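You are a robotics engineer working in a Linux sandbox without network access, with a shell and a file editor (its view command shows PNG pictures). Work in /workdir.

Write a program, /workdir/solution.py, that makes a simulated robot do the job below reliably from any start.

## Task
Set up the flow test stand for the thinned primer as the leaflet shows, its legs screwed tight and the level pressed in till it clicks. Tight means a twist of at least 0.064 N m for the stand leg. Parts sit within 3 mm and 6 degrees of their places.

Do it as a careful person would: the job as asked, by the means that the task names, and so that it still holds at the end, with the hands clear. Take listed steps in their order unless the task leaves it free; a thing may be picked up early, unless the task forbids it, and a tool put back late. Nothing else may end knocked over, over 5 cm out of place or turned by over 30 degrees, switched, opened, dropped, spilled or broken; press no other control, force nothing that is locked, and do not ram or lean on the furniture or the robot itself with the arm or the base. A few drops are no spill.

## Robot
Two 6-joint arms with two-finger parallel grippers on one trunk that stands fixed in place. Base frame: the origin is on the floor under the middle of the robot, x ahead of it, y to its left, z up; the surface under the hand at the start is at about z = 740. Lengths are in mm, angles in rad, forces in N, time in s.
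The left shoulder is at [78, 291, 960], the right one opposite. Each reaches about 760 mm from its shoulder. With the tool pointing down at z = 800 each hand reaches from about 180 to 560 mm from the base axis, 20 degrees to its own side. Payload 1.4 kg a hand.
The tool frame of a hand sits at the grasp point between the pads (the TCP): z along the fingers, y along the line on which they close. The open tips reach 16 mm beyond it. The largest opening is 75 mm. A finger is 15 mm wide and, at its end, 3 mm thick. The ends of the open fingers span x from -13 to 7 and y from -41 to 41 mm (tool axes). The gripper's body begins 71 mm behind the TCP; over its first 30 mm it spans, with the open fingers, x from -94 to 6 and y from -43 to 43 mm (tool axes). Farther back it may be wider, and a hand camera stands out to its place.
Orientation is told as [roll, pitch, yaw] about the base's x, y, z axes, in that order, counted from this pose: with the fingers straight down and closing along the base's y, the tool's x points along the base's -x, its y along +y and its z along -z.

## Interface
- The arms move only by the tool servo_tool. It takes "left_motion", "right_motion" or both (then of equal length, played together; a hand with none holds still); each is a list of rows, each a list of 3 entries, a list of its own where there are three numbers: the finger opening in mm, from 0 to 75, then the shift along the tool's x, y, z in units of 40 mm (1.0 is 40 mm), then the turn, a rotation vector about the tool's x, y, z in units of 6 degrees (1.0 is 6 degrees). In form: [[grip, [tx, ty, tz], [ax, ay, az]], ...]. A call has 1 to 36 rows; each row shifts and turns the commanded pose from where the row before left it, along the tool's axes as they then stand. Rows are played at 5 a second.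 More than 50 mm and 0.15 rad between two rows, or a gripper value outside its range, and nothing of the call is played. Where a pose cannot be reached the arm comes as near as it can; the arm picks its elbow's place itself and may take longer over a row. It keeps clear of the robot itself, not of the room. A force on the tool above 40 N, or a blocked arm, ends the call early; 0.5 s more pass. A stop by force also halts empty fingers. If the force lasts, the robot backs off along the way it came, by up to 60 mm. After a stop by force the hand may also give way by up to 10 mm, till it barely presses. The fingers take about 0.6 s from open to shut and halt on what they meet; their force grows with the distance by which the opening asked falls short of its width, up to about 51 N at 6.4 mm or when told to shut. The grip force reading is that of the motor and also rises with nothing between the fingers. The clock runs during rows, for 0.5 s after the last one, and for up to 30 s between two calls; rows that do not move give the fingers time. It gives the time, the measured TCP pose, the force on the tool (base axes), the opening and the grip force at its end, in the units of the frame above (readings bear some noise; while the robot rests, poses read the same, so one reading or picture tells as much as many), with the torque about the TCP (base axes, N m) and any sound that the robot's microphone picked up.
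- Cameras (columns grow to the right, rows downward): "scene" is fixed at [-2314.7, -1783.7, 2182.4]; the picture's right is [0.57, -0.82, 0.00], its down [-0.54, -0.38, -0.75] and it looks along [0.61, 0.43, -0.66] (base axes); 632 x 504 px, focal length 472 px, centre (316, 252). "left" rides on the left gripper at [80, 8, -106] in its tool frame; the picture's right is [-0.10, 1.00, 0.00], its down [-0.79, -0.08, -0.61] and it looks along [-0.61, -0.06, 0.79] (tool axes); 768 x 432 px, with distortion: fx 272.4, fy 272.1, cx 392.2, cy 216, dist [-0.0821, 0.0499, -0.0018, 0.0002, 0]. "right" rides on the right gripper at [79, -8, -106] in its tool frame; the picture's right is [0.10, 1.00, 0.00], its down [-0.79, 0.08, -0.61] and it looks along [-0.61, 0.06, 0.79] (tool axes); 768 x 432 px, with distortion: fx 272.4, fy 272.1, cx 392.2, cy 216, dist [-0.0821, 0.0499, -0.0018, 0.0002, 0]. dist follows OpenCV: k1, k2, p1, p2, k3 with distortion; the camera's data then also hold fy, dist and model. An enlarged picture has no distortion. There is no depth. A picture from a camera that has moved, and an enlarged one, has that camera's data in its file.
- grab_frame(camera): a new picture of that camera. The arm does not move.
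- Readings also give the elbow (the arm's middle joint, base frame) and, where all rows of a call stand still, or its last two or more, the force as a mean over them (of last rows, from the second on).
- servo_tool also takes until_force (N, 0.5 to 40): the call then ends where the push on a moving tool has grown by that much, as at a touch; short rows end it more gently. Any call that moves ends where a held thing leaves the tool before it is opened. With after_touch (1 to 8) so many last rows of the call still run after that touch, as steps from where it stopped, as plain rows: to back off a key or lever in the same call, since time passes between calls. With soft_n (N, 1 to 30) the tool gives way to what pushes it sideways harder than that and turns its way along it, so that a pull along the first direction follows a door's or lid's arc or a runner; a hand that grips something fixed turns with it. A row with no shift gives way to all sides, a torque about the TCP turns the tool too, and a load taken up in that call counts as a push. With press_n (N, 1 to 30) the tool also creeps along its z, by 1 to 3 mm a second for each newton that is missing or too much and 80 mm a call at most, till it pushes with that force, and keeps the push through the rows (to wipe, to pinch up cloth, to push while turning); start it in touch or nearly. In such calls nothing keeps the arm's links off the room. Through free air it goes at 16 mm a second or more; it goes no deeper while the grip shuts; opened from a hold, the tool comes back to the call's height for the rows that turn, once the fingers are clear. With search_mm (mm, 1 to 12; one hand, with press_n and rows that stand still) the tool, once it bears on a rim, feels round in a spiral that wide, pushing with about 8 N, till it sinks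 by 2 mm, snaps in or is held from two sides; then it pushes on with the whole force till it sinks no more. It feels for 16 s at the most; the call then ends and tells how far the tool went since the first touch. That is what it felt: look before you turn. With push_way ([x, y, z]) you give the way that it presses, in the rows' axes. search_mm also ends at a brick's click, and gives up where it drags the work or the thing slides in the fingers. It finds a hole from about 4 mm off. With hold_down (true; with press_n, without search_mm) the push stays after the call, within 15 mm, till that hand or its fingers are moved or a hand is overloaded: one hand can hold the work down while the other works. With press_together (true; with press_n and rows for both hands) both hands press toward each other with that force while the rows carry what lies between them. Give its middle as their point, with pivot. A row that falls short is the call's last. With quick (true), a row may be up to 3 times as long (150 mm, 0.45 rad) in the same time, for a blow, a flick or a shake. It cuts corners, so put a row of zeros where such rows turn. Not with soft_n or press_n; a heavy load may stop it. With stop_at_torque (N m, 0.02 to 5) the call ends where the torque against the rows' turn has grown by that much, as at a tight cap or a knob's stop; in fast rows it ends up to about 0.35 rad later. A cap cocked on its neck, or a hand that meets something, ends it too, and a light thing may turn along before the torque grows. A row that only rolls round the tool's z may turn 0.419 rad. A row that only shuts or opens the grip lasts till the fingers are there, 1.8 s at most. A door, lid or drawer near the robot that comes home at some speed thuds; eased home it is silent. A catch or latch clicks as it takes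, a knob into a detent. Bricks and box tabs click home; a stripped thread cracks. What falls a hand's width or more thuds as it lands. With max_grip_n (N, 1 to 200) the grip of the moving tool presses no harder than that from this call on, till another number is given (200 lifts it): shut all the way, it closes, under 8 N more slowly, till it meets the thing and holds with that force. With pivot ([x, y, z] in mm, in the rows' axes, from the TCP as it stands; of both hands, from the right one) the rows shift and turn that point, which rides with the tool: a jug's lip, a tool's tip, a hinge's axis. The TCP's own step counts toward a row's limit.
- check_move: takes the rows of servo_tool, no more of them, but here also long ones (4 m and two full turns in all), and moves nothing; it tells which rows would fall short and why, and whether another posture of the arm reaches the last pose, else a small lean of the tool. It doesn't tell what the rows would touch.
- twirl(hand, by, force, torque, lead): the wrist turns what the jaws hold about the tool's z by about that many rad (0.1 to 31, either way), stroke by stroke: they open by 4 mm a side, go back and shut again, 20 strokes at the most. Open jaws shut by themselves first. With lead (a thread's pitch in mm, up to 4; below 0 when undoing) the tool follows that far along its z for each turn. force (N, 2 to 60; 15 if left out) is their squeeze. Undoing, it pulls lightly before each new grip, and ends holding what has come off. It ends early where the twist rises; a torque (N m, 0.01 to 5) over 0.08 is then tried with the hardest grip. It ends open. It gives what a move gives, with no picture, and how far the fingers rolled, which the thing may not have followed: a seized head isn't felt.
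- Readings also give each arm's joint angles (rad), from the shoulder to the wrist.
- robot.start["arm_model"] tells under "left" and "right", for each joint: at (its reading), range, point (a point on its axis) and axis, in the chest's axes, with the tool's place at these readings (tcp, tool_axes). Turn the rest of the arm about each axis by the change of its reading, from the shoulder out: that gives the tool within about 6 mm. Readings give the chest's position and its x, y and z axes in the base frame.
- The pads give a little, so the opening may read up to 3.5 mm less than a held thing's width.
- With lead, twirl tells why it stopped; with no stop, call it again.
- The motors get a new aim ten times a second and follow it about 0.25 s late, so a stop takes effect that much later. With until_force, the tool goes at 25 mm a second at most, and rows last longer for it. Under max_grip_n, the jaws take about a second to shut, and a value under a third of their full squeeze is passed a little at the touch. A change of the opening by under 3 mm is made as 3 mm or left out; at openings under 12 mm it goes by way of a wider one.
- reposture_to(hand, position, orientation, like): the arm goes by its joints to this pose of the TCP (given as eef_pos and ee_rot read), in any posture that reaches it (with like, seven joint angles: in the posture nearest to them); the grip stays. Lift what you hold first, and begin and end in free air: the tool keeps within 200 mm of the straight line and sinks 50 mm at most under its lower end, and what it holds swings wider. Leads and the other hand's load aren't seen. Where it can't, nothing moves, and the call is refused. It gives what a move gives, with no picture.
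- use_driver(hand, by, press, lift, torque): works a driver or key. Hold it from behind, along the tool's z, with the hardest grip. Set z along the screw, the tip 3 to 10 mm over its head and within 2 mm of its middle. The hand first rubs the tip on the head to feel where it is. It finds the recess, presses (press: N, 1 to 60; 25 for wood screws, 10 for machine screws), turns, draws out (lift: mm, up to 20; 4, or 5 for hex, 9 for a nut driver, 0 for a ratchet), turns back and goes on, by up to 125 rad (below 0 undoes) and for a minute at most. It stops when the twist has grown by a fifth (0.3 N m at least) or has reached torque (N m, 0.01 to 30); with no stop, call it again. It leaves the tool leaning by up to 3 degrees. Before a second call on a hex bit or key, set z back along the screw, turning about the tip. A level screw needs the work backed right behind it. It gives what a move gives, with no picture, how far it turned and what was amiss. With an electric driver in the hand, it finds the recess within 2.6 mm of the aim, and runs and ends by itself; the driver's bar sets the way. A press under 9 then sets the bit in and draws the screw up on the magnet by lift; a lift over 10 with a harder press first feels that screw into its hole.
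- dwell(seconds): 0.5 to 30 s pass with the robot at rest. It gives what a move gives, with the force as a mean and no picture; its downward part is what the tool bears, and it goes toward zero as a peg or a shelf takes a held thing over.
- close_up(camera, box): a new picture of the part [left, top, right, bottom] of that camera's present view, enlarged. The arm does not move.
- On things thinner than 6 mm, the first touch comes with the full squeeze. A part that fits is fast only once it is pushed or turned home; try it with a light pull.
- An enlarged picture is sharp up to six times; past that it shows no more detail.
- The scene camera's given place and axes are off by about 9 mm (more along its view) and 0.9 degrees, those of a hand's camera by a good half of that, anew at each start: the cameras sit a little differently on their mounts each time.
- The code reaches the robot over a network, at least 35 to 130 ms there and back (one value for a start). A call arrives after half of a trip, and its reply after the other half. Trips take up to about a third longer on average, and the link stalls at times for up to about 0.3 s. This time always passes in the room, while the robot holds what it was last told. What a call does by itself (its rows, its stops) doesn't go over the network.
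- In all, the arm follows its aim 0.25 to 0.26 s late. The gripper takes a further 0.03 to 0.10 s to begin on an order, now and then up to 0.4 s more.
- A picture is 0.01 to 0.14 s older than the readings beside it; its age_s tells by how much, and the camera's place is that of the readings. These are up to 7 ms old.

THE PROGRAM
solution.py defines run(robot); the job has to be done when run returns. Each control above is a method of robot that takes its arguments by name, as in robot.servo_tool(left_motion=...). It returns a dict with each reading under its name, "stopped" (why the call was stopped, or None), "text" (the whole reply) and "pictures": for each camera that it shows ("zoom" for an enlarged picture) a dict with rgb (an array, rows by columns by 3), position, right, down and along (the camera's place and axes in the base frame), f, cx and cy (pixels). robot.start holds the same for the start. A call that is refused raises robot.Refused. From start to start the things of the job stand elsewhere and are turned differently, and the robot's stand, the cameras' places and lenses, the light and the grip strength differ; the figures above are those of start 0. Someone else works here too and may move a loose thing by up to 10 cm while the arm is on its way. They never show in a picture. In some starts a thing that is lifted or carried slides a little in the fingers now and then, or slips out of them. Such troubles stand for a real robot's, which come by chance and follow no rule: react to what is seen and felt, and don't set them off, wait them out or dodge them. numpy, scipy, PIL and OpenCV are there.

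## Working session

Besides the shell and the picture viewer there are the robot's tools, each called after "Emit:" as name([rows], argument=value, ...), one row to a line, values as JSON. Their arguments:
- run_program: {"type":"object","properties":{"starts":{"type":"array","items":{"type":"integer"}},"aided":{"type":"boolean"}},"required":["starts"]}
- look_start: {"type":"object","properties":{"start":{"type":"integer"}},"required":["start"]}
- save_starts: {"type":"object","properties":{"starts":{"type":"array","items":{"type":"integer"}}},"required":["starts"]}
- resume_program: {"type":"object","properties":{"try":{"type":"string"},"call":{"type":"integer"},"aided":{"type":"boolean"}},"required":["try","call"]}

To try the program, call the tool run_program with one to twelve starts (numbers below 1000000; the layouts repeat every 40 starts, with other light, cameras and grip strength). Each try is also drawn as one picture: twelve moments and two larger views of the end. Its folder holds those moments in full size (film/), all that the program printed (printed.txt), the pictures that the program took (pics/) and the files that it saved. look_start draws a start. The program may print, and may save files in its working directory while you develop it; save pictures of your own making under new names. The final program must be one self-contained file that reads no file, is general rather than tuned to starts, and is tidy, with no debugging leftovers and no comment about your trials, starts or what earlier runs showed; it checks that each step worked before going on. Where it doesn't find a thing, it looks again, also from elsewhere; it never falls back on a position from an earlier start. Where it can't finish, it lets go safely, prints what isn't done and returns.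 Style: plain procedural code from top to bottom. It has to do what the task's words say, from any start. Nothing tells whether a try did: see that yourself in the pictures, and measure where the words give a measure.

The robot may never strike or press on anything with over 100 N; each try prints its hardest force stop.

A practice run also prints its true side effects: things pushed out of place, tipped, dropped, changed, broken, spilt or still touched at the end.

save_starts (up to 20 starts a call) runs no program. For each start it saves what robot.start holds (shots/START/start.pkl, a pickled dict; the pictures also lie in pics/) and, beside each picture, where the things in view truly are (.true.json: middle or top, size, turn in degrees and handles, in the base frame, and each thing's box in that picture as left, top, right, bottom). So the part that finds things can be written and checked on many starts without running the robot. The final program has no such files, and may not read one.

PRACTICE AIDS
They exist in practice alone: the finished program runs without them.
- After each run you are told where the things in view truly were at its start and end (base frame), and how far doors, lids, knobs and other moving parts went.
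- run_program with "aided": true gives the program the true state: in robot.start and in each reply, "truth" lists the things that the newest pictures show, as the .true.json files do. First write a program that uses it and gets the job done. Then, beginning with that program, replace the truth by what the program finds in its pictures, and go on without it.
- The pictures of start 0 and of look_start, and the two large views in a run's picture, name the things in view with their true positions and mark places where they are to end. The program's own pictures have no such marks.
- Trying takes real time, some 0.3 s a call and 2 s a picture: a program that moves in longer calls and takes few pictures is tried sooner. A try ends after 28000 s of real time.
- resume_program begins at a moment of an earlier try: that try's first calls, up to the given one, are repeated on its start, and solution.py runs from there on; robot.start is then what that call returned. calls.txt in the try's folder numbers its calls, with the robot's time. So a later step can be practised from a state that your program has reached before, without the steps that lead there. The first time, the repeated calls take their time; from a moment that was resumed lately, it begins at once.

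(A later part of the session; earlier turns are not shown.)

```bash
cd /workdir; ls; wc -l src/*.py t_common.py t_leg.py; cat t_leg.py; cat t_common.py
```

```text
arm0.pkl
arm1.pkl
armfit0.py
armfit1.py
ba.pkl
ba0.py
ba1.py
ba2.pkl
ba2.py
base.py
build.py
cal0.py
cr.py
cr2.py
edge.py
fing.py
fing2.py
fview.py
g1.py
g2.py
geo.pkl
geo.py
geo2.py
geo3.py
hull.py
kin.py
lf.py
lg
lib.py
lib0.py
mont.py
obs.pkl
off.py
ov.py
pics
pl.py
prof.py
prof2.py
rect.py
rect2.py
runs
sheet.py
shots
showlog.py
solids.py
solution.py
src
start0
stiff.py
t_common.py
t_creep.py
t_grip.py
t_land.py
t_leg.py
t_round.py
t_scr.py
t_survey.py
tmp_a.py
top.py
v
why.py
  232 src/10_geometry.py
   70 src/20_drawings.py
  167 src/30_arms.py
  122 src/40_driving.py
  179 src/50_seeing.py
  211 src/55_planning.py
   24 src/58_parts.py
   50 src/60_finding.py
  232 src/70_handling.py
  124 t_common.py
   23 t_leg.py
 1434 total

def run(robot):
    quick_start(robot)
    seed0()
    for name, stud in (("leg0", 0), ("leg1", 2), ("leg2", 1)):
        hand = bring(name, [shift(*STUDS[stud], 15)], 9.5)
        leave(hand)
        THINGS[name]["T"] = shift(*STUDS[stud], 13.5)
        screw_tight(name, hand)
        refit(name, look(hand, shape(name)), spread(1.5, 0.01))
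        THINGS[name]["T"] = shift(*STUDS[stud], 12)
        THINGS[name]["fixed"] = True
        checkpoint(name)
    g = shift(*BRACKETS, 14)
    W = [shift(0,0,up)@g@shift(0,-21.5,0)@spin(0,t)@shift(0,22 if t else 21.5,0) for up,t in ((0,0),(2.5,0),(0.7,.14),(3,.14))]
    for name, goals, lead in (("stopwatch", W, 7), ("beaker", [shift(0, 0, 15)], 5), ("ring", [shift(0, 0, 122)], 14)):
        hand = bring(name, goals, lead)
        leave(hand)
        refit(name, look(hand, shape(name)), spread(2, 0.02))
        checkpoint(name)
    hand = bring("level", [shift(*SOCKET, 126)], 7)
    checkpoint("level")
    dump()


import pickle, time, os
np.set_printoptions(precision=2, suppress=True, linewidth=200)
LOG = []
_develop = develop
def develop(hand, shot):
    LOG.append(dict(hand=hand, shot=shot, reply={k: v for k, v in STATE["reply"].items() if k not in ("pictures", "text")},
                    aims={h: ARMS[h]["aim"].copy() for h in HANDS}))
    return _develop(hand, shot)

def quick_start(robot):
    wake(robot)
    pics = []
    for hand, side in zip(HANDS, (1, -1)):
        follow(hand, [joints(hand, hand_pose(375, side * 120, 1060, 0.35, -0.15 * side))[0]], 30)
    for hand in HANDS:
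        find_lens(hand, [snap(hand, (160, 130, 620, 388))])
        set_grip(hand, 0)
        pics.append(snap(hand))
    find_bench(pics)
    for pic in pics:
        pic["cam"] = tool(pic["hand"]) @ ARMS[pic["hand"]]["lens"]
        print(locate([pic], 5, 40))
    for hand, side in zip(HANDS, (1, -1)):
        follow(hand, [joints(hand, hand_pose(280, side * 200, 990, 0.0, -0.2 * side))[0]], 30)
        print(locate([snap(hand)]))

def overlay(pic,things,col=(0,255,0),im=None,gamma=.7):
    a=(255*(pic['rgb']/255)**gamma).astype(np.uint8) if im is None else im
    E=edges(things,pic,list(THINGS.values())+in_the_way(pic),5.0)
    for u in project(pic,E[:,:3])[0]: cv2.circle(a,tuple(np.round(u*16).astype(int)),9,col,-1,cv2.LINE_AA,4)
    return a
SHOWN = []
def show(pics, tag=""):
    for pic in pics:
        a = np.ascontiguousarray(overlay(pic, list(THINGS.values()))[::-1, ::-1, ::-1])
        cv2.putText(a, tag, (5, 20), 0, .6, (0, 0, 255), 2)
        cv2.imwrite("o%03d.jpg" % len(SHOWN), a)
        SHOWN.append((tag, {k: v for k, v in pic.items() if k not in ("tones", "hsv")}, {n: t["T"].copy() for n, t in THINGS.items()}, ARMS[pic["hand"]]["lens"]))
    pickle.dump(SHOWN[-1], open("shown%03d.pkl" % (len(SHOWN) - 1), "wb")); SHOWN[-1] = None
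def checkpoint(tag):
    pickle.dump((dict({k: v for k, v in STATE.items() if k != "robot"}, calls=CALLS[0]), ARMS, THINGS), open("cp_%s.pkl" % tag, "wb"))
    note("checkpoint", tag, "call", CALLS[0], "t", STATE["reply"]["time"])
def resume(robot, path):
    wake(robot)
    st, ar, th = pickle.load(open("/workdir/runs/" + path, "rb"))
    CALLS[0] = st.get("calls", 0)
    STATE.update(st); ARMS.update(ar); THINGS.update(th)
    for n, t in THINGS.items():
        if n.rstrip("012") in PARTS: t.update(PARTS[n.rstrip("012")])
    read(robot.start)
def seed0():
    for n, at, yaw, tl, h in (("stopwatch", (-111, -47, 9), 68, 0, 9), ("beaker", (-113, 371, 30), 0, 0, 30), ("cup", (40, -171, 33), 0, 0, 33), ("sieve", (-74, -295, 18), 0, 0, 14), ("level", (-210, -86, 10.5), 0, 0, 10.5)):
        THINGS[n] = dict(PARTS[n], T=shift(*at) @ spin(2, np.radians(yaw + 90)) @ shift(0, 0, -h))
    THINGS["ring"] = dict(PARTS["ring"], T=shift(10, 190, 18))
    for i in range(3): THINGS["leg%d" % i] = dict(PARTS["leg"], T=shift(-150, 140 + 50 * i, 6))
    THINGS["leaflet"] = dict(solids=LEAFLET, T=shift(235, 95, 0) @ spin(2, np.radians(-8)))
def feel(hand):
    r = STATE["reply"]
    return "F %s M %s lean %s gap %.1f %.0fN" % (np.array(r[hand + "_contact_force"]), np.array(r[hand + "_moment"]), ((ARMS[hand]["aim"] - ARMS[hand]["q"]) * 1000).round(), ARMS[hand]["gap"], r[hand + "_grip_force"])

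MOVES = []
_play = play
def play(hand, aims, **options):
    _play(hand, aims, **options)
    r = STATE["reply"]
    MOVES.append((hand, ARMS[hand]["q"].copy(), ARMS[hand]["aim"].copy(), np.r_[r[hand + "_contact_force"], r[hand + "_moment"]], r["time"]))
def dump():
    pickle.dump(MOVES, open("moves.pkl", "wb"))

CALLS = [0]
class Counted:
    def __init__(self, robot): self.robot = robot; self.start = robot.start; self.Refused = robot.Refused
    def __getattr__(self, name):
        def call(**k):
            CALLS[0] += 1
            return getattr(self.robot, name)(**k)
        return call
_wake = wake
def wake(robot): _wake(Counted(robot))
def desc(T):
    h = np.arctan2(-T[0, 1], T[1, 1]); M = spin(2, -h) @ T
    return "p%d h%d" % (np.degrees(np.arctan2(M[0, 2], -M[2, 2])), np.degrees(h))
def tell(name, move):
    print(name, move and (move["hand"], move["width"], move["gap"], round(float(move["merit"]), 1), desc(THINGS[name]["T"] @ move["grip"]), desc(move["goal"] @ move["grip"])))

DEPTH = [0]
def note(*a):
    with open("log.txt", "a") as f:
        f.write(" " * DEPTH[0] + " ".join(" ".join(("%.2f" % x if isinstance(x, (float, np.floating)) else str(x)).split()) for x in a) + "\n")
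def deg(step): return step * [1, 1, 1, 57.3, 57.3, 57.3]
def trace(fname, before=None, after=None):
    inner = globals().get(fname)
    if inner is None: return
    def outer(*a, **k):
        kept = before(*a, **k) if before else None
        DEPTH[0] += 1
        try:
            r = inner(*a, **k)
        except Trouble as why:
            DEPTH[0] -= 1
            if not getattr(why, "told", 0): note("TROUBLE in", fname, why, "call", CALLS[0]); why.told = 1
            raise
        DEPTH[0] -= 1
        if after: after(r, kept, *a, **k)
        return r
    globals()[fname] = outer
def _refit_after(r, T0, name, pics, *a, **k):
    T = THINGS[name]["T"]
    note("refit", name, r, "moved", deg(step_between(T0, T)), "at", T[:3, 3], "tilt %.0f" % np.degrees(tilt(T)), "pic", len(SHOWN))
    show(pics[:1], "%d %s %.2f" % (len(SHOWN), name, r))
trace("refit", lambda name, *a, **k: THINGS[name]["T"].copy(), _refit_after)
trace("take", lambda name, move: note("take", name, move["hand"], move["width"], desc(THINGS[name]["T"] @ move["grip"]), "grip at", move["grip"][:3, 3], "final" if move["final"] else move["goal"][:3, 3], "call", CALLS[0], "t", STATE["reply"]["time"]), lambda r, k, name, move: note(" took", feel(move["hand"])))
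trace("facing", None, lambda r, k, hand, goal: note("put", r[:3, 3], desc(r @ inv(ARMS[hand]["holds"][1])), "call", CALLS[0]))
trace("sink", lambda hand, goal, *a: CALLS[0], lambda r, c, hand, goal, *a: note("sink", r, "in", CALLS[0] - c, deg(step_between(goal, tool(hand) @ ARMS[hand]["holds"][1])), feel(hand)))
trace("longest_stroke", None, lambda r, k, *a: note("stroke", len(r[0]), r[1], desc(r[0][0])))
TW = []
trace("twist", None, lambda r, k, *a: TW.append(r))
trace("screw_tight", lambda *a: TW.clear(), lambda *a: note("twists", np.array(TW)))
_play2 = play
def play(hand, aims, **options):
    _play2(hand, aims, **options)
    if STATE["reply"].get("sound"): note("SOUND", STATE["reply"]["sound"], "call", CALLS[0])
```

```bash
cd /workdir; cat src/10_geometry.py src/20_drawings.py src/30_arms.py src/40_driving.py
```

```text
"""Sets up the flow test stand as its leaflet shows.

The hand cameras find everything by fitting drawings of the parts to the edges
in their pictures. The same fits show where the hands truly are, so each look
also corrects the arms' readings. Lengths are in mm, angles in rad. Poses are
4 x 4 frames in the bench frame: its origin lies on the bench top under the
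beaker's seat, with x away from the robot, y to the left and z up.
"""
import cv2
import numpy as np
from numpy.linalg import inv, norm
from scipy.spatial import ConvexHull
from scipy.spatial.transform import Rotation

X, Y, Z = np.eye(3)
HANDS = ("left", "right")
DICE = np.random.default_rng(0)


# ---------------------------------------------------------------- frames

def shift(x=0.0, y=0.0, z=0.0):
    place = np.stack(np.broadcast_arrays(x, y, z), -1)
    T = np.tile(np.eye(4), place.shape[:-1] + (1, 1))
    T[..., :3, 3] = place
    return T


def spin(axis, angle):
    """Frames turned about the x (0), y (1) or z (2) axis."""
    T = np.tile(np.eye(4), np.shape(angle) + (1, 1))
    i, j = (axis + 1) % 3, (axis + 2) % 3
    T[..., i, i] = T[..., j, j] = np.cos(angle)
    T[..., j, i] = np.sin(angle)
    T[..., i, j] = -np.sin(angle)
    return T


def motion(step, about=np.zeros(3)):
    """The frame that turns by the vector step[3:] about a point and shifts by step[:3]."""
    T = np.eye(4)
    T[:3, :3] = cv2.Rodrigues(np.array(step[3:], float))[0]
    T[:3, 3] = about + step[:3] - T[:3, :3] @ about
    return T


def step_between(A, B):
    """The shift and turn that take frame A to frame B."""
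    turn = Rotation.from_matrix(B[:3, :3] @ A[:3, :3].T).as_rotvec()
    return np.r_[B[:3, 3] - A[:3, 3], turn]


def carry(T, points):
    return np.atleast_2d(points) @ np.swapaxes(T[..., :3, :3], -1, -2) + T[..., None, :3, 3]


def spread(place, turn):
    """Covariance of a step, from its deviations in mm and rad."""
    return np.diag(np.r_[np.ones(3) * place, np.ones(3) * turn] ** 2 + 1e-12)


def tilt(T):
    return np.arccos(np.clip(T[..., 2, 2], -1, 1))


# ---------------------------------------------------------------- solids

def turned(profile, x=0.0, y=0.0, drawn=True):
    """A solid of revolution from its (radius, height) profile."""
    profile = np.array(profile, float)
    r = profile[:, 0].max()
    return dict(profile=profile, at=np.array([x, y, 0.0]), drawn=drawn,
                low=np.array([x - r, y - r, profile[:, 1].min()]),
                high=np.array([x + r, y + r, profile[:, 1].max()]))


def disc(r, z, x=0.0, y=0.0):
    return turned([(r, z), (0, z)], x, y)


def rod(r, z0, z1, x=0.0, y=0.0):
    return turned([(0, z0), (r, z0), (r, z1), (0, z1)], x, y, drawn=False)


def hull(corners, lines=(), bore=0.0):
    """A convex solid, drawn by the given lines, with a round hole through its middle."""
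    corners = np.array(corners, float)
    planes = np.unique(ConvexHull(corners).equations.round(6), axis=0)
    return dict(corners=corners, planes=planes, lines=np.array(lines, float), bore=bore,
                drawn=len(lines) > 0, low=corners.min(0), high=corners.max(0))


def block(x0, x1, y0, y1, z0, z1, drawn=True, bore=0.0):
    corners = np.array([(x, y, z) for x in (x0, x1) for y in (y0, y1) for z in (z0, z1)])
    lines = [corners[[i, i | bit]] for i in range(8) for bit in (1, 2, 4) if not i & bit]
    if z1 - z0 < 0.5:
        lines = [line for line in lines if line[:, 2].min() == z1]
    return hull(corners, lines if drawn else (), bore)


def along(a, b, pace):
    """Points and directions along a line."""
    length = norm(b - a)
    n = max(1, round(length / pace))
    return np.c_[a + np.outer((np.arange(n) + 0.5) / n, b - a), np.tile((b - a) / length, (n, 1))]


def outline(solid, eye, pace):
    """Points and directions along a solid's edges and its contour for that eye."""
    if "planes" in solid:
        return [along(a, b, pace) for a, b in solid["lines"]]
    at, profile = solid["at"], solid["profile"]
    e = eye - at
    curves = []
    for r, z in np.unique(profile[profile[:, 0] > 0], axis=0):
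        a = np.linspace(0, 2 * np.pi, max(8, round(2 * np.pi * r / pace)), endpoint=False)
        c, s = np.cos(a), np.sin(a)
        curves.append(np.stack([at[0] + r * c, at[1] + r * s, z + 0 * a, -s, c, 0 * a], 1))
    for (r0, z0), (r1, z1) in zip(profile, profile[1:]):
        if z1 - z0 > 2:
            c = (r0 + (r1 - r0) / (z1 - z0) * (e[2] - z0)) / (np.hypot(e[0], e[1]) + 1e-9)
            for side in (1, -1) if abs(c) < 1 else ():
                a = np.arctan2(e[1], e[0]) + side * np.arccos(c)
                out = np.array([np.cos(a), np.sin(a), 0])
                curves.append(along(at + r0 * out + z0 * Z, at + r1 * out + z1 * Z, pace))
    return curves


def hides(solid, eye, points):
    """Which of the points the solid hides from the eye."""
    ray = eye - points
    near = 0.3 / norm(ray, axis=1)
    with np.errstate(all="ignore"):
        if "planes" in solid:
            planes = solid["planes"]
            slope = ray @ planes[:, :3].T + 1e-12
            t = -(points @ planes[:, :3].T + planes[:, 3] + 0.03) / slope
            t0 = np.maximum(np.where(slope < 0, t, 0).max(1), 0.1 * near)
            t1 = np.minimum(np.where(slope > 0, t, 1).min(1), 1)
            middle = (solid["low"] + solid["high"]) / 2
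            wide = [norm((points - middle + ray * t[:, None])[:, :2], axis=1) for t in (t0, t1)]
            return (t0 < t1) & (np.maximum(*wide) > solid["bore"] + 0.05)
        p = points - solid["at"]
        hit = np.zeros(len(p), bool)
        for (r0, z0), (r1, z1) in zip(solid["profile"], solid["profile"][1:]):
            if z0 == z1:
                t = (z0 - p[:, 2]) / ray[:, 2]
                r = np.hypot(p[:, 0] + t * ray[:, 0], p[:, 1] + t * ray[:, 1])
                hit |= (t > near) & (t < 1) & ((r - r0) * (r - r1) < 0)
                continue
            k = (r1 - r0) / (z1 - z0)
            r, rise = r0 + k * (p[:, 2] - z0), k * ray[:, 2]
            a = ray[:, 0] ** 2 + ray[:, 1] ** 2 - rise ** 2
            b = p[:, 0] * ray[:, 0] + p[:, 1] * ray[:, 1] - r * rise
            root = np.sqrt(b * b - a * (p[:, 0] ** 2 + p[:, 1] ** 2 - r * r))
            for t in ((root - b) / a, (-root - b) / a):
                z = p[:, 2] + t * ray[:, 2]
                hit |= (t > near) & (t < 1) & ((z - z0) * (z - z1) < 0)
        return hit


def distance(solid, points):
    """How far the points lie outside the solid; negative within."""
    if "planes" in solid:
        outside = (points @ solid["planes"][:, :3].T + solid["planes"][:, 3]).max(1)
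        if solid["bore"]:
            middle = (solid["low"] + solid["high"]) / 2
            outside = np.maximum(outside, solid["bore"] - norm((points - middle)[:, :2], axis=1))
        return outside
    r, z = norm((points - solid["at"])[:, :2], axis=1), points[:, 2]
    least, within = np.full(len(r), np.inf), np.zeros(len(r), bool)
    for (r0, z0), (r1, z1) in zip(solid["profile"], solid["profile"][1:]):
        dr, dz = r1 - r0, z1 - z0
        t = np.clip(((r - r0) * dr + (z - z0) * dz) / (dr * dr + dz * dz), 0, 1)
        least = np.minimum(least, np.hypot(r - r0 - t * dr, z - z0 - t * dz))
        if dz:
            within ^= ((z0 > z) != (z1 > z)) & (r0 + dr * (z - z0) / dz > r)
    return np.where(within, -least, least)


def skin(solids, pace):
    """Points spread over the solids' surfaces."""
    points = []
    for solid in solids:
        if "planes" in solid:
            for a, b, c in solid["corners"][ConvexHull(solid["corners"]).simplices]:
                n = int(max(norm(b - a), norm(c - a), norm(c - b)) / pace * 2) + 1
                points += [a + (b - a) * i / n + (c - a) * j / n
                           for i in range(n + 1) for j in range(n + 1 - i)]
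            continue
        for a, b in zip(solid["profile"], solid["profile"][1:]):
            for r, z in np.linspace(a, b, int(norm(b - a) / pace) + 2):
                turn = np.linspace(0, 2 * np.pi, int(2 * np.pi * r / pace) + 1, endpoint=False)
                points += list(solid["at"] + np.c_[r * np.cos(turn), r * np.sin(turn), z + 0 * turn])
    points = np.array(points)
    points = points[np.argsort(-norm(points - points.mean(0), axis=1))]
    kept = points[np.unique(np.floor(points / pace), axis=0, return_index=True)[1]]
    return np.vstack([kept, points[ConvexHull(points).vertices]])


def hidden(things, eye, points):
    """Which of the points any of the things hides from the eye."""
    gone = np.zeros(len(points), bool)
    ray = points - eye
    ray /= norm(ray, axis=1)[:, None]
    for thing in things:
        back = inv(thing["T"])
        own_eye, own_points, own_ray = carry(back, eye)[0], carry(back, points), ray @ back[:3, :3].T
        for solid in thing["solids"]:
            middle, size = (solid["low"] + solid["high"]) / 2 - own_eye, solid["high"] - solid["low"]
            near = np.flatnonzero((middle @ middle - (own_ray @ middle) ** 2 < size @ size / 4) & ~gone)
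            if len(near):
                gone[near] = hides(solid, own_eye, own_points[near])
    return gone


def clearance(T, points, things, enough):
    """For each frame, how far the points that ride on it keep from the things."""
    least = np.full(len(T), float(enough))
    middle = (points.min(0) + points.max(0)) / 2
    size = norm(points - middle, axis=1).max()
    for thing in things:
        own = inv(thing["T"]) @ T
        centres = carry(own, middle)[:, 0]
        for solid in thing["solids"]:
            low, high = solid["low"], solid["high"]
            rows = np.flatnonzero(norm(centres - np.clip(centres, low, high), axis=1) < size + least)
            if len(rows):
                moved = carry(own[rows], points)
                near = np.nonzero(((moved > low - enough) & (moved < high + enough)).all(2))
                np.minimum.at(least, rows[near[0]], distance(solid, moved[near]))
    return least


# ---------------------------------------------------------------- drawings of the bench and the parts

PLATE_TOP, TRAY_TOP = 12.0, 6.0
STUDS = [(54.0, 0.0), (-22.82, 48.94), (-22.82, -48.94)]
SOCKET = (-48.0, 0.0)
BRACKETS = (5.1, -105.1)


def board(x0, x1, y0, y1, low, top, screw_inset, screw_top):
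    """A board that is screwed to the bench at its corners."""
    return [block(x0, x1, y0, y1, low, top)] + [
        disc(3.3, screw_top, x, y)
        for x in (x0 + screw_inset[0], x1 - screw_inset[0])
        for y in (y0 + screw_inset[1], y1 - screw_inset[1])]


def holder(x, half, top, bore):
    return [block(x - half, x + half, -240 - half, -240 + half, TRAY_TOP, top, bore=bore),
            disc(bore, top, x, -240)]


BASE_PLATE = (
    board(-64.6, 79.5, -144.5, 79.5, 1.5, 11.1, (10.55, 11.5), 13.15)
    + [turned([(31.8, 12), (31.8, 19), (29, 19), (27, 17.15), (27, 12)])]
    + [turned([(3, 12), (3, 22.7), (2, 24.2), (0, 24.2)], x, y) for x, y in STUDS]
    + [block(-28.73, 39.02, y, y + 2.7, 12, 19.9) for y in (-131.02, -81.98)]
    + [block(x, x + 2.7, y, y + 11, 12, 19.9) for x in (-28.73, 36.32) for y in (-128.32, -92.98)])
LEG_TRAY = board(-185, 80, 110, 270, 1, 5.9, (8, 8), 7.15)
HOLDER_STRIP = (board(-185, 80, -285, -195, 1, 5.9, (8, 8), 7.15)
                + holder(30, 32.7, 58, 25.7) + holder(-70, 29, 20, 22) + holder(-150, 17.7, 18, 4.6))
GUN_TRAY = board(-190, 115, -625, -420, 1, 5.9, (8, 8), 7.15)
BENCH_TOP = (-238, 445, -420, 440)
ROOM = [block(-238, 445, -1500, 440, -60, 0, False),
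        block(-900, 500, 440, 500, -60, 900, False),
        block(445, 500, -1500, 440, -60, 900, False),
        block(-180, 105, -615, -432, 0, 62, False),
        block(-180, 350, -1200, -630, 0, 280, False),
        block(125, 350, -1000, -510, 0, 280, False)]
CHEST = [block(-200, 135, -120, 120, 300, 1150, False)]
SHEET = [(-96.5, 210, 0), (-96.5, -210, 0), (37.5, -210, 265), (37.5, 210, 265)]
LEAFLET = [hull(SHEET + [(96.5, 210, 0), (96.5, -210, 0)], [(SHEET[i - 1], SHEET[i]) for i in range(4)])]

LEG = [turned([(0, 0), (8, 0), (8, 13), (8, 80.8), (9, 80.8), (9, 110), (4, 110), (4, 122.5), (2.5, 124), (0, 124)])]
BEAKER = [turned([(0, 0), (26, 0), (26, 12), (26, 24), (26, 36), (26, 48), (26, 60), (24, 60), (24, 2), (0, 2)])]
CUP = [turned([(0, 0), (5.2, 0), (5.2, 6.5), (25, 22), (25, 50), (29, 50), (29, 66), (22.9, 66), (21.8, 65),
               (21.8, 23), (0, 9)])]
SIEVE = [turned([(0, 0), (19.9, 0), (21.7, 12), (29, 12), (29, 28), (26.9, 28), (18.4, 1.2), (0, 1.2)])]
LEVEL = [turned([(0, 0), (3.85, 0), (3.85, 8.5), (11, 8.5), (11, 19.9), (10.4, 20.6), (9, 21), (4, 21),
                 (2.4, 21), (0, 21)])]
RING = ([turned([(25.7, 0), (68, 0), (68, 8), (25.7, 8), (25.7, 0)]),
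         turned([(10.8, 8), (10.8, 10.7), (4.5, 10.7), (0, 10.7)], *SOCKET)]
        + [disc(4.6, 8, x, y) for x, y in STUDS])
WATCH = [hull([(sx * (30 - a), sy * (22 - b), 8.5 + sz * (8.5 - c))
               for sx in (1, -1) for sy in (1, -1) for sz in (1, -1)
               for a, b, c in ((0, 3, 3), (3, 0, 3), (3, 3, 0))]),
         block(1.5, 22.5, -18, 18, 17, 17.4), disc(5.5, 18, -16, 10), disc(5.5, 18, -16, -10)]

FINGER_EDGE = np.array([
    (5.95, 24.93, -54.45), (5.88, 19.88, -41.94), (5.88, 13.09, -25.98), (5.54, 7.39, -11.23),
    (5.66, 4.87, 3.02), (5.8, 2.66, 14.56), (4.93, 0.17, 15.37), (-3.1, 0, 14.99), (-8.05, 0, 11.1),
    (-17.46, 0, 0.95), (-30.97, 0.89, -14.03), (-44.06, 1.75, -29.46)])
FINGER_CUTS = [(16, -6, 2.9), (0, -19.5, 5.6), (-11, -29.5, 7.6), (-38, -58, 18.5), (-55, -96, 25.5), (-63, -96, 25.5)]
FINGER = [hull([(x, y, z) for z, back, thick in pair for x in (back, 6) for y in (0, thick)])
          for pair in zip(FINGER_CUTS, FINGER_CUTS[1:])]
FINGER_EDGES = hull(FINGER[0]["corners"], list(zip(FINGER_EDGE, FINGER_EDGE[1:])))
PALM = [block(-95, 6, -43, 43, -87, -60, False), block(-96, -44, -22, 22, -108, -87, False),
        rod(31, -200, -87, -44)]
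CAMERA = [block(-20, 75, -13, 13, -128, -116, False), block(68, 106, -24, 24, -141, -103, False)]


# ---------------------------------------------------------------- the arms, as read and as they truly stand

SHOULDERS = {"left": np.array([60.0, 300, 960]), "right": np.array([60.0, -300, 960])}
FLANGE = shift(166.3, 0, -44) @ spin(1, np.pi / 2)
JOINT_LOW = np.array([-2.5, -1.535, 0.035, -1.535, -1.535, -2.059])
JOINT_HIGH = np.array([2.5, 2.059, 3.054, 1.535, 1.535, 2.059])
JOINT_AXES = (2, 1, 1, 1, 2, 0)
FRICTION = np.array([0.004, 0.013, 0.011, 0.008, 0.007, 0.005])
TOOL_DOWN = np.diag([-1.0, 1, -1, 1])

# What may be wrong in one arm's readings: joint zeros, sag, play, its base and its hand.
ARM_ERRORS = np.r_[[0.04] * 6, [0.01] * 6, [0.003] * 6, [1.0] * 3, [0.7] * 3, [0.004] * 3]
ERRORS = np.r_[300, 300, 6, 0.002, 0.002, 0.5, ARM_ERRORS, ARM_ERRORS]

STATE = {}
ARMS = {}
THINGS = {}


def hand_pose(x, y, z, pitch, yaw):
    """A tool frame with the fingers leaning forward by pitch, toward the heading yaw."""
    return shift(x, y, z) @ spin(2, yaw) @ spin(1, -pitch) @ TOOL_DOWN


def links(hand, q):
    """The frames of the six joints and of the tool, in the robot's base frame."""
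    q = np.asarray(q)
    offsets = (SHOULDERS[hand], (20, 0, 0), (264, 0, 0), (245, 0, 60), (74, 0, 0), (0, 0, 0))
    frames, T = [], np.eye(4)
    for j, (offset, axis) in enumerate(zip(offsets, JOINT_AXES)):
        T = T @ shift(*offset) @ spin(axis, q[..., j] - (np.pi / 2 if j == 1 else 0))
        frames.append(T)
    return frames + [T @ FLANGE]


def jacobian(frames):
    """How the tool shifts and turns with each joint."""
    axes = np.array([F[:3, axis] for F, axis in zip(frames, JOINT_AXES)])
    return np.c_[np.cross(axes, frames[6][:3, 3] - np.array([F[:3, 3] for F in frames[:6]])), axes].T


def joints(hand, T):
    """The joint angles for tool frames in the base frame, and their room to the nearest limit."""
    T = T @ inv(FLANGE)
    wrist = T[..., :3, 3] - SHOULDERS[hand]
    swing = np.arctan2(wrist[..., 1], wrist[..., 0])
    M = spin(2, -swing) @ T
    dip = np.arctan2(-M[..., 2, 0], M[..., 0, 0])
    dip = (dip + np.pi / 2) % (2 * np.pi) - np.pi / 2
    out = np.hypot(wrist[..., 0], wrist[..., 1]) - 20 - 74 * np.cos(dip)
    down = -wrist[..., 2] - 74 * np.sin(dip)
    upper, fore, crank = 264, np.hypot(245, 60), np.arctan2(60, 245)
    stretch = (out ** 2 + down ** 2 - upper ** 2 - fore ** 2) / (2 * upper * fore)
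    bend = np.arccos(np.clip(stretch, -1, 1))
    lift = np.arctan2(down, out) - np.arctan2(fore * np.sin(bend), upper + fore * np.cos(bend))
    q = np.stack([swing, lift + np.pi / 2, bend + crank, dip - lift - bend - crank,
                  np.arcsin(np.clip(M[..., 1, 0], -1, 1)), np.arctan2(-M[..., 1, 2], M[..., 1, 1])], -1)
    room = np.minimum(q - JOINT_LOW, JOINT_HIGH - q).min(-1)
    return q, np.minimum(room, 2 * (0.97 - stretch))


def arm_errors(hand):
    return slice(6, 33) if hand == "left" else slice(33, 60)


def levers(hand, q):
    """How much the arm's weight loads each joint."""
    frames = links(hand, q)
    mass = frames[6][..., :3, :] @ np.array([-44, 0, -110, 1])
    return np.stack([np.cross(mass - T[..., :3, 3], -Z / 400)[..., None, :] @ T[..., :3, axis, None]
                     for T, axis in zip(frames, JOINT_AXES)], -1)[..., 0, 0, :]


def mounts(hand):
    """Where the arm's base stands in the bench frame, and the hand on its flange."""
    errors = STATE["errors"]
    own = errors[arm_errors(hand)]
    return STATE["base"] @ shift(*own[18:21]), motion(own[21:27])


def misread(hand, q, push):
    own = STATE["errors"][arm_errors(hand)]
    return own[:6] + own[6:12] * levers(hand, q) + own[12:18] * push


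def true_links(hand, q, push=0.0):
    """The frames of the joints and the tool in the bench frame, for joint angles as read."""
    base, mount = mounts(hand)
    frames = [base @ T for T in links(hand, q + misread(hand, q, push))]
    return frames[:6] + [frames[6] @ mount]


def true_joints(hand, T):
    """The joint angles, as they will be read, that bring the tool to frames in the bench frame."""
    base, mount = mounts(hand)
    q, room = joints(hand, inv(base) @ T @ inv(mount))
    q = q - misread(hand, q, 0.0)
    return q, np.minimum(room, np.minimum(q - JOINT_LOW, JOINT_HIGH - q).min(-1))


def pushing(hand):
    """Which way each motor leans against its joint's friction."""
    return np.clip((ARMS[hand]["aim"] - ARMS[hand]["q"]) / FRICTION, -1, 1)


def tool(hand):
    """Where the tool is now: by the corrected readings and the last look from near this posture."""
    arm = ARMS[hand]
    T = true_links(hand, arm["q"], pushing(hand))[6]
    q, miss = arm["miss"]
    return motion(miss * np.exp(-4 * np.sum((arm["q"] - q) ** 2)), T[:3, 3]) @ T


def sensitivity(hand, q, push):
    """The tool's frame, and how it moves with each of the errors."""
    frames = true_links(hand, q, push)
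    T, by_joint = frames[6], jacobian(frames)
    J = np.zeros((6, len(ERRORS)))
    J[:, :6] = np.eye(6)
    J[:3, 3:6] = np.cross(np.eye(3), T[:3, 3]).T
    J[:, arm_errors(hand)] = np.c_[by_joint, by_joint * levers(hand, q), by_joint * push,
                                   np.r_[STATE["base"][:3, :3], np.zeros((3, 3))], np.kron(np.eye(2), T[:3, :3])]
    return T, J


def calibrate():
    """Fits the robot's place and the errors of its readings to all sightings of the hands."""
    for _ in range(2):
        known = np.diag(ERRORS ** -2.0)
        pull = -known @ STATE["errors"]
        for hand, q, push, seen, doubt in STATE["sightings"]:
            T, J = sensitivity(hand, q, push)
            miss, weight = step_between(T, seen), inv(doubt + spread(0.4, 0.003))
            weight /= 1 + (miss @ weight @ miss / 40 if len(STATE["sightings"]) > 8 else 0)
            known += J.T @ weight @ J
            pull += J.T @ weight @ miss
        STATE["doubt"] = inv(known)
        step = STATE["doubt"] @ pull
        STATE["errors"] += step
        STATE["base"] = motion(step[:6]) @ STATE["base"]


def tool_doubt(hand):
    """The covariance of the tool's pose as the corrected readings give it."""
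    J = sensitivity(hand, ARMS[hand]["q"], pushing(hand))[1]
    return J @ STATE["doubt"] @ J.T + spread(0.8, 0.005)


def gripper(T, gap):
    """The hand with its fingers that far open, as things."""
    return [dict(solids=PALM + CAMERA, T=T)] + [
        dict(solids=FINGER, T=T @ np.diag([1, side, 1, 1]) @ shift(0, gap / 2, 0)) for side in (1, -1)]


def forearm(hand):
    """An arm's links and its hand, as things."""
    frames = true_links(hand, ARMS[hand]["q"])
    return [dict(solids=[block(-45, 310, -42, 42, -42, 42, False)], T=frames[1]),
            dict(solids=[block(-45, 285, -40, 40, -42, 98, False)], T=frames[2]),
            dict(solids=[block(-40, 110, -38, 38, -40, 105, False)], T=frames[3])
            ] + gripper(frames[6], ARMS[hand]["gap"])


def other(hand):
    return HANDS[1 - HANDS.index(hand)]


# ---------------------------------------------------------------- driving the arms

WEIGHTS = np.array([1, 1, 0.45, 40, 40, 40])


class Trouble(Exception):
    """A step did not go as it should."""


def read(reply):
    """Takes the joint angles from a reply, refined by its reading of the tool's position."""
    STATE["reply"] = reply
    for hand, side in zip(HANDS, (1, -1)):
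        q = np.delete(reply[hand + "_joint angles"], 2) - [0, 0, 0, 0, np.pi / 2, 0]
        q *= [-side, 1, 1, 1, side, -side]
        frames = links(hand, q)
        J = jacobian(frames)[:3]
        q += J.T @ np.linalg.solve(J @ J.T + 6e4 * np.eye(3), reply[hand + "_eef_pos"] - frames[6][:3, 3])
        ARMS[hand].update(q=q, gap=reply[hand + "_finger_gap"])


def wake(robot):
    STATE.clear()
    THINGS.clear()
    STATE.update(robot=robot, errors=np.zeros(len(ERRORS)), doubt=np.diag(ERRORS ** 2), sightings=[],
                 base=shift(0, 0, -740), heard="", whim=0.0)
    for hand in HANDS:
        ARMS[hand] = dict(grip=75.0, miss=(np.zeros(6), np.zeros(6)), holds=None)
    read(robot.start)
    for arm in ARMS.values():
        arm["aim"] = arm["q"].copy()


def paced(hand, path, speed):
    """Joint angles along a path from where the arm stands, one set for each row, easing in and out."""
    path = np.vstack([ARMS[hand]["q"], path])
    fine = np.vstack([np.linspace(a, b, 12, endpoint=False) for a, b in zip(path, path[1:])] + [path[-1]])
    T = links(hand, fine)[6]
    turn = Rotation.from_matrix(T[1:, :3, :3] @ np.swapaxes(T[:-1, :3, :3], 1, 2)).magnitude()
    effort = np.max([norm(np.diff(T[:, :3, 3], axis=0), axis=1), 270 * turn,
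                     200 * np.abs(np.diff(fine, axis=0)).max(1)], 0)
    covered = np.r_[0, np.cumsum(effort + 1e-9)]
    n = int(covered[-1] / speed) + (4 if covered[-1] > speed / 2 else 1)
    stride = np.minimum(np.minimum(np.arange(n) + 1, n - np.arange(n)), 3)
    marks = np.cumsum(stride) / stride.sum() * covered[-1]
    return np.array([np.interp(marks, covered, column) for column in fine.T]).T


def play(hand, aims, **options):
    """Plays a list of aims (joint angles) for a hand, in the steps of 0.1 mm and 0.01 degrees that the robot takes."""
    arm = ARMS[hand]
    for first in range(0, len(aims), 36):
        rows, command = [], links(hand, arm["aim"])[6]
        for T in links(hand, aims[first:first + 36])[6]:
            step = inv(command) @ T
            way, turn = step[:3, 3].round(1), Rotation.from_matrix(step[:3, :3]).as_rotvec(degrees=True).round(2)
            rows.append([arm["grip"], (way / 40).tolist(), (turn / 6).tolist()])
            command = command @ motion(np.r_[way, np.radians(turn)])
        reply = STATE["robot"].servo_tool(**{hand + "_motion": rows}, **options)
        read(reply)
        arm["aim"] = joints(hand, command)[0]
        STATE["heard"] += reply["text"]
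        if reply["stopped"]:
            arm["aim"] = arm["q"].copy()
            raise Trouble(f"the {hand} arm was stopped: {reply['stopped']}")


def set_grip(hand, gap, force=None):
    ARMS[hand]["grip"] = float(np.clip(gap, 0, 75))
    play(hand, [ARMS[hand]["aim"]] * 2, **({"max_grip_n": force} if force else {}))


def follow(hand, path, speed, free=True):
    """Moves through joint angles; each motor is aimed ahead by as much as its friction holds it back."""
    arm = ARMS[hand]
    rows = np.vstack([arm["q"], paced(hand, path, speed)])
    lean, aims = arm["aim"] - arm["q"], []
    for i in range(1, len(rows)):
        ahead = rows[min(i + 2, len(rows) - 1)] - rows[max(i - 3, 0)]
        way = np.sign(ahead) * (np.abs(ahead) > 0.001)
        drag = FRICTION * np.minimum(0.4 + np.abs(ahead) / FRICTION / 2, 1)
        lean = np.where(way * lean < drag * way ** 2, way * drag, lean)
        aims.append(rows[i] + lean)
    play(hand, aims + aims[-1:])
    if free:
        lean = arm["aim"] - arm["q"]
        lean += 0.2 * (np.abs(ahead) > 0.01) * (way * FRICTION - lean)
        arm["aim"] = arm["q"] + np.clip(lean, -1.6 * FRICTION, 1.6 * FRICTION)


def line(hand, *goals):
    """The joint angles that take the tool straight from pose to pose."""
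    poses = [tool(hand)]
    for goal in goals:
        start = poses[-1]
        step = step_between(start, goal)
        parts = np.linspace(0, 1, 2 + int(norm(step[:3]) / 10 + norm(step[3:]) / 0.1))[1:]
        poses += [motion(part * step, start[:3, 3]) @ start for part in parts]
    q, room = true_joints(hand, np.array(poses))
    if room[1:].min() < min(room[0], 0) - 0.02:
        raise Trouble(f"the {hand} arm does not reach that far")
    return q[1:] + ARMS[hand]["q"] - q[0]


def nudge(hand, goal, point, free=True):
    """One move toward a pose, minding most a point that rides on the tool; tells how far off the tool was."""
    here = tool(hand) @ point
    miss = WEIGHTS * step_between(here, goal @ point)
    if norm(miss) > 5:
        return follow(hand, line(hand, goal), 8.0, free)
    J = WEIGHTS[:, None] * jacobian(true_links(hand, ARMS[hand]["q"])[:6] + [here])
    follow(hand, [ARMS[hand]["q"] + np.linalg.solve(J.T @ J + 2500 * np.eye(6), J.T @ miss)], 8.0, free)


def glide(hand, goal, within=1.5, point=np.eye(4), rounds=8):
    """Brings the tool straight to a pose in free air."""
    for _ in range(rounds):
        if norm(WEIGHTS * step_between(tool(hand) @ point, goal @ point)) < within:
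            break
        nudge(hand, goal, point)
```

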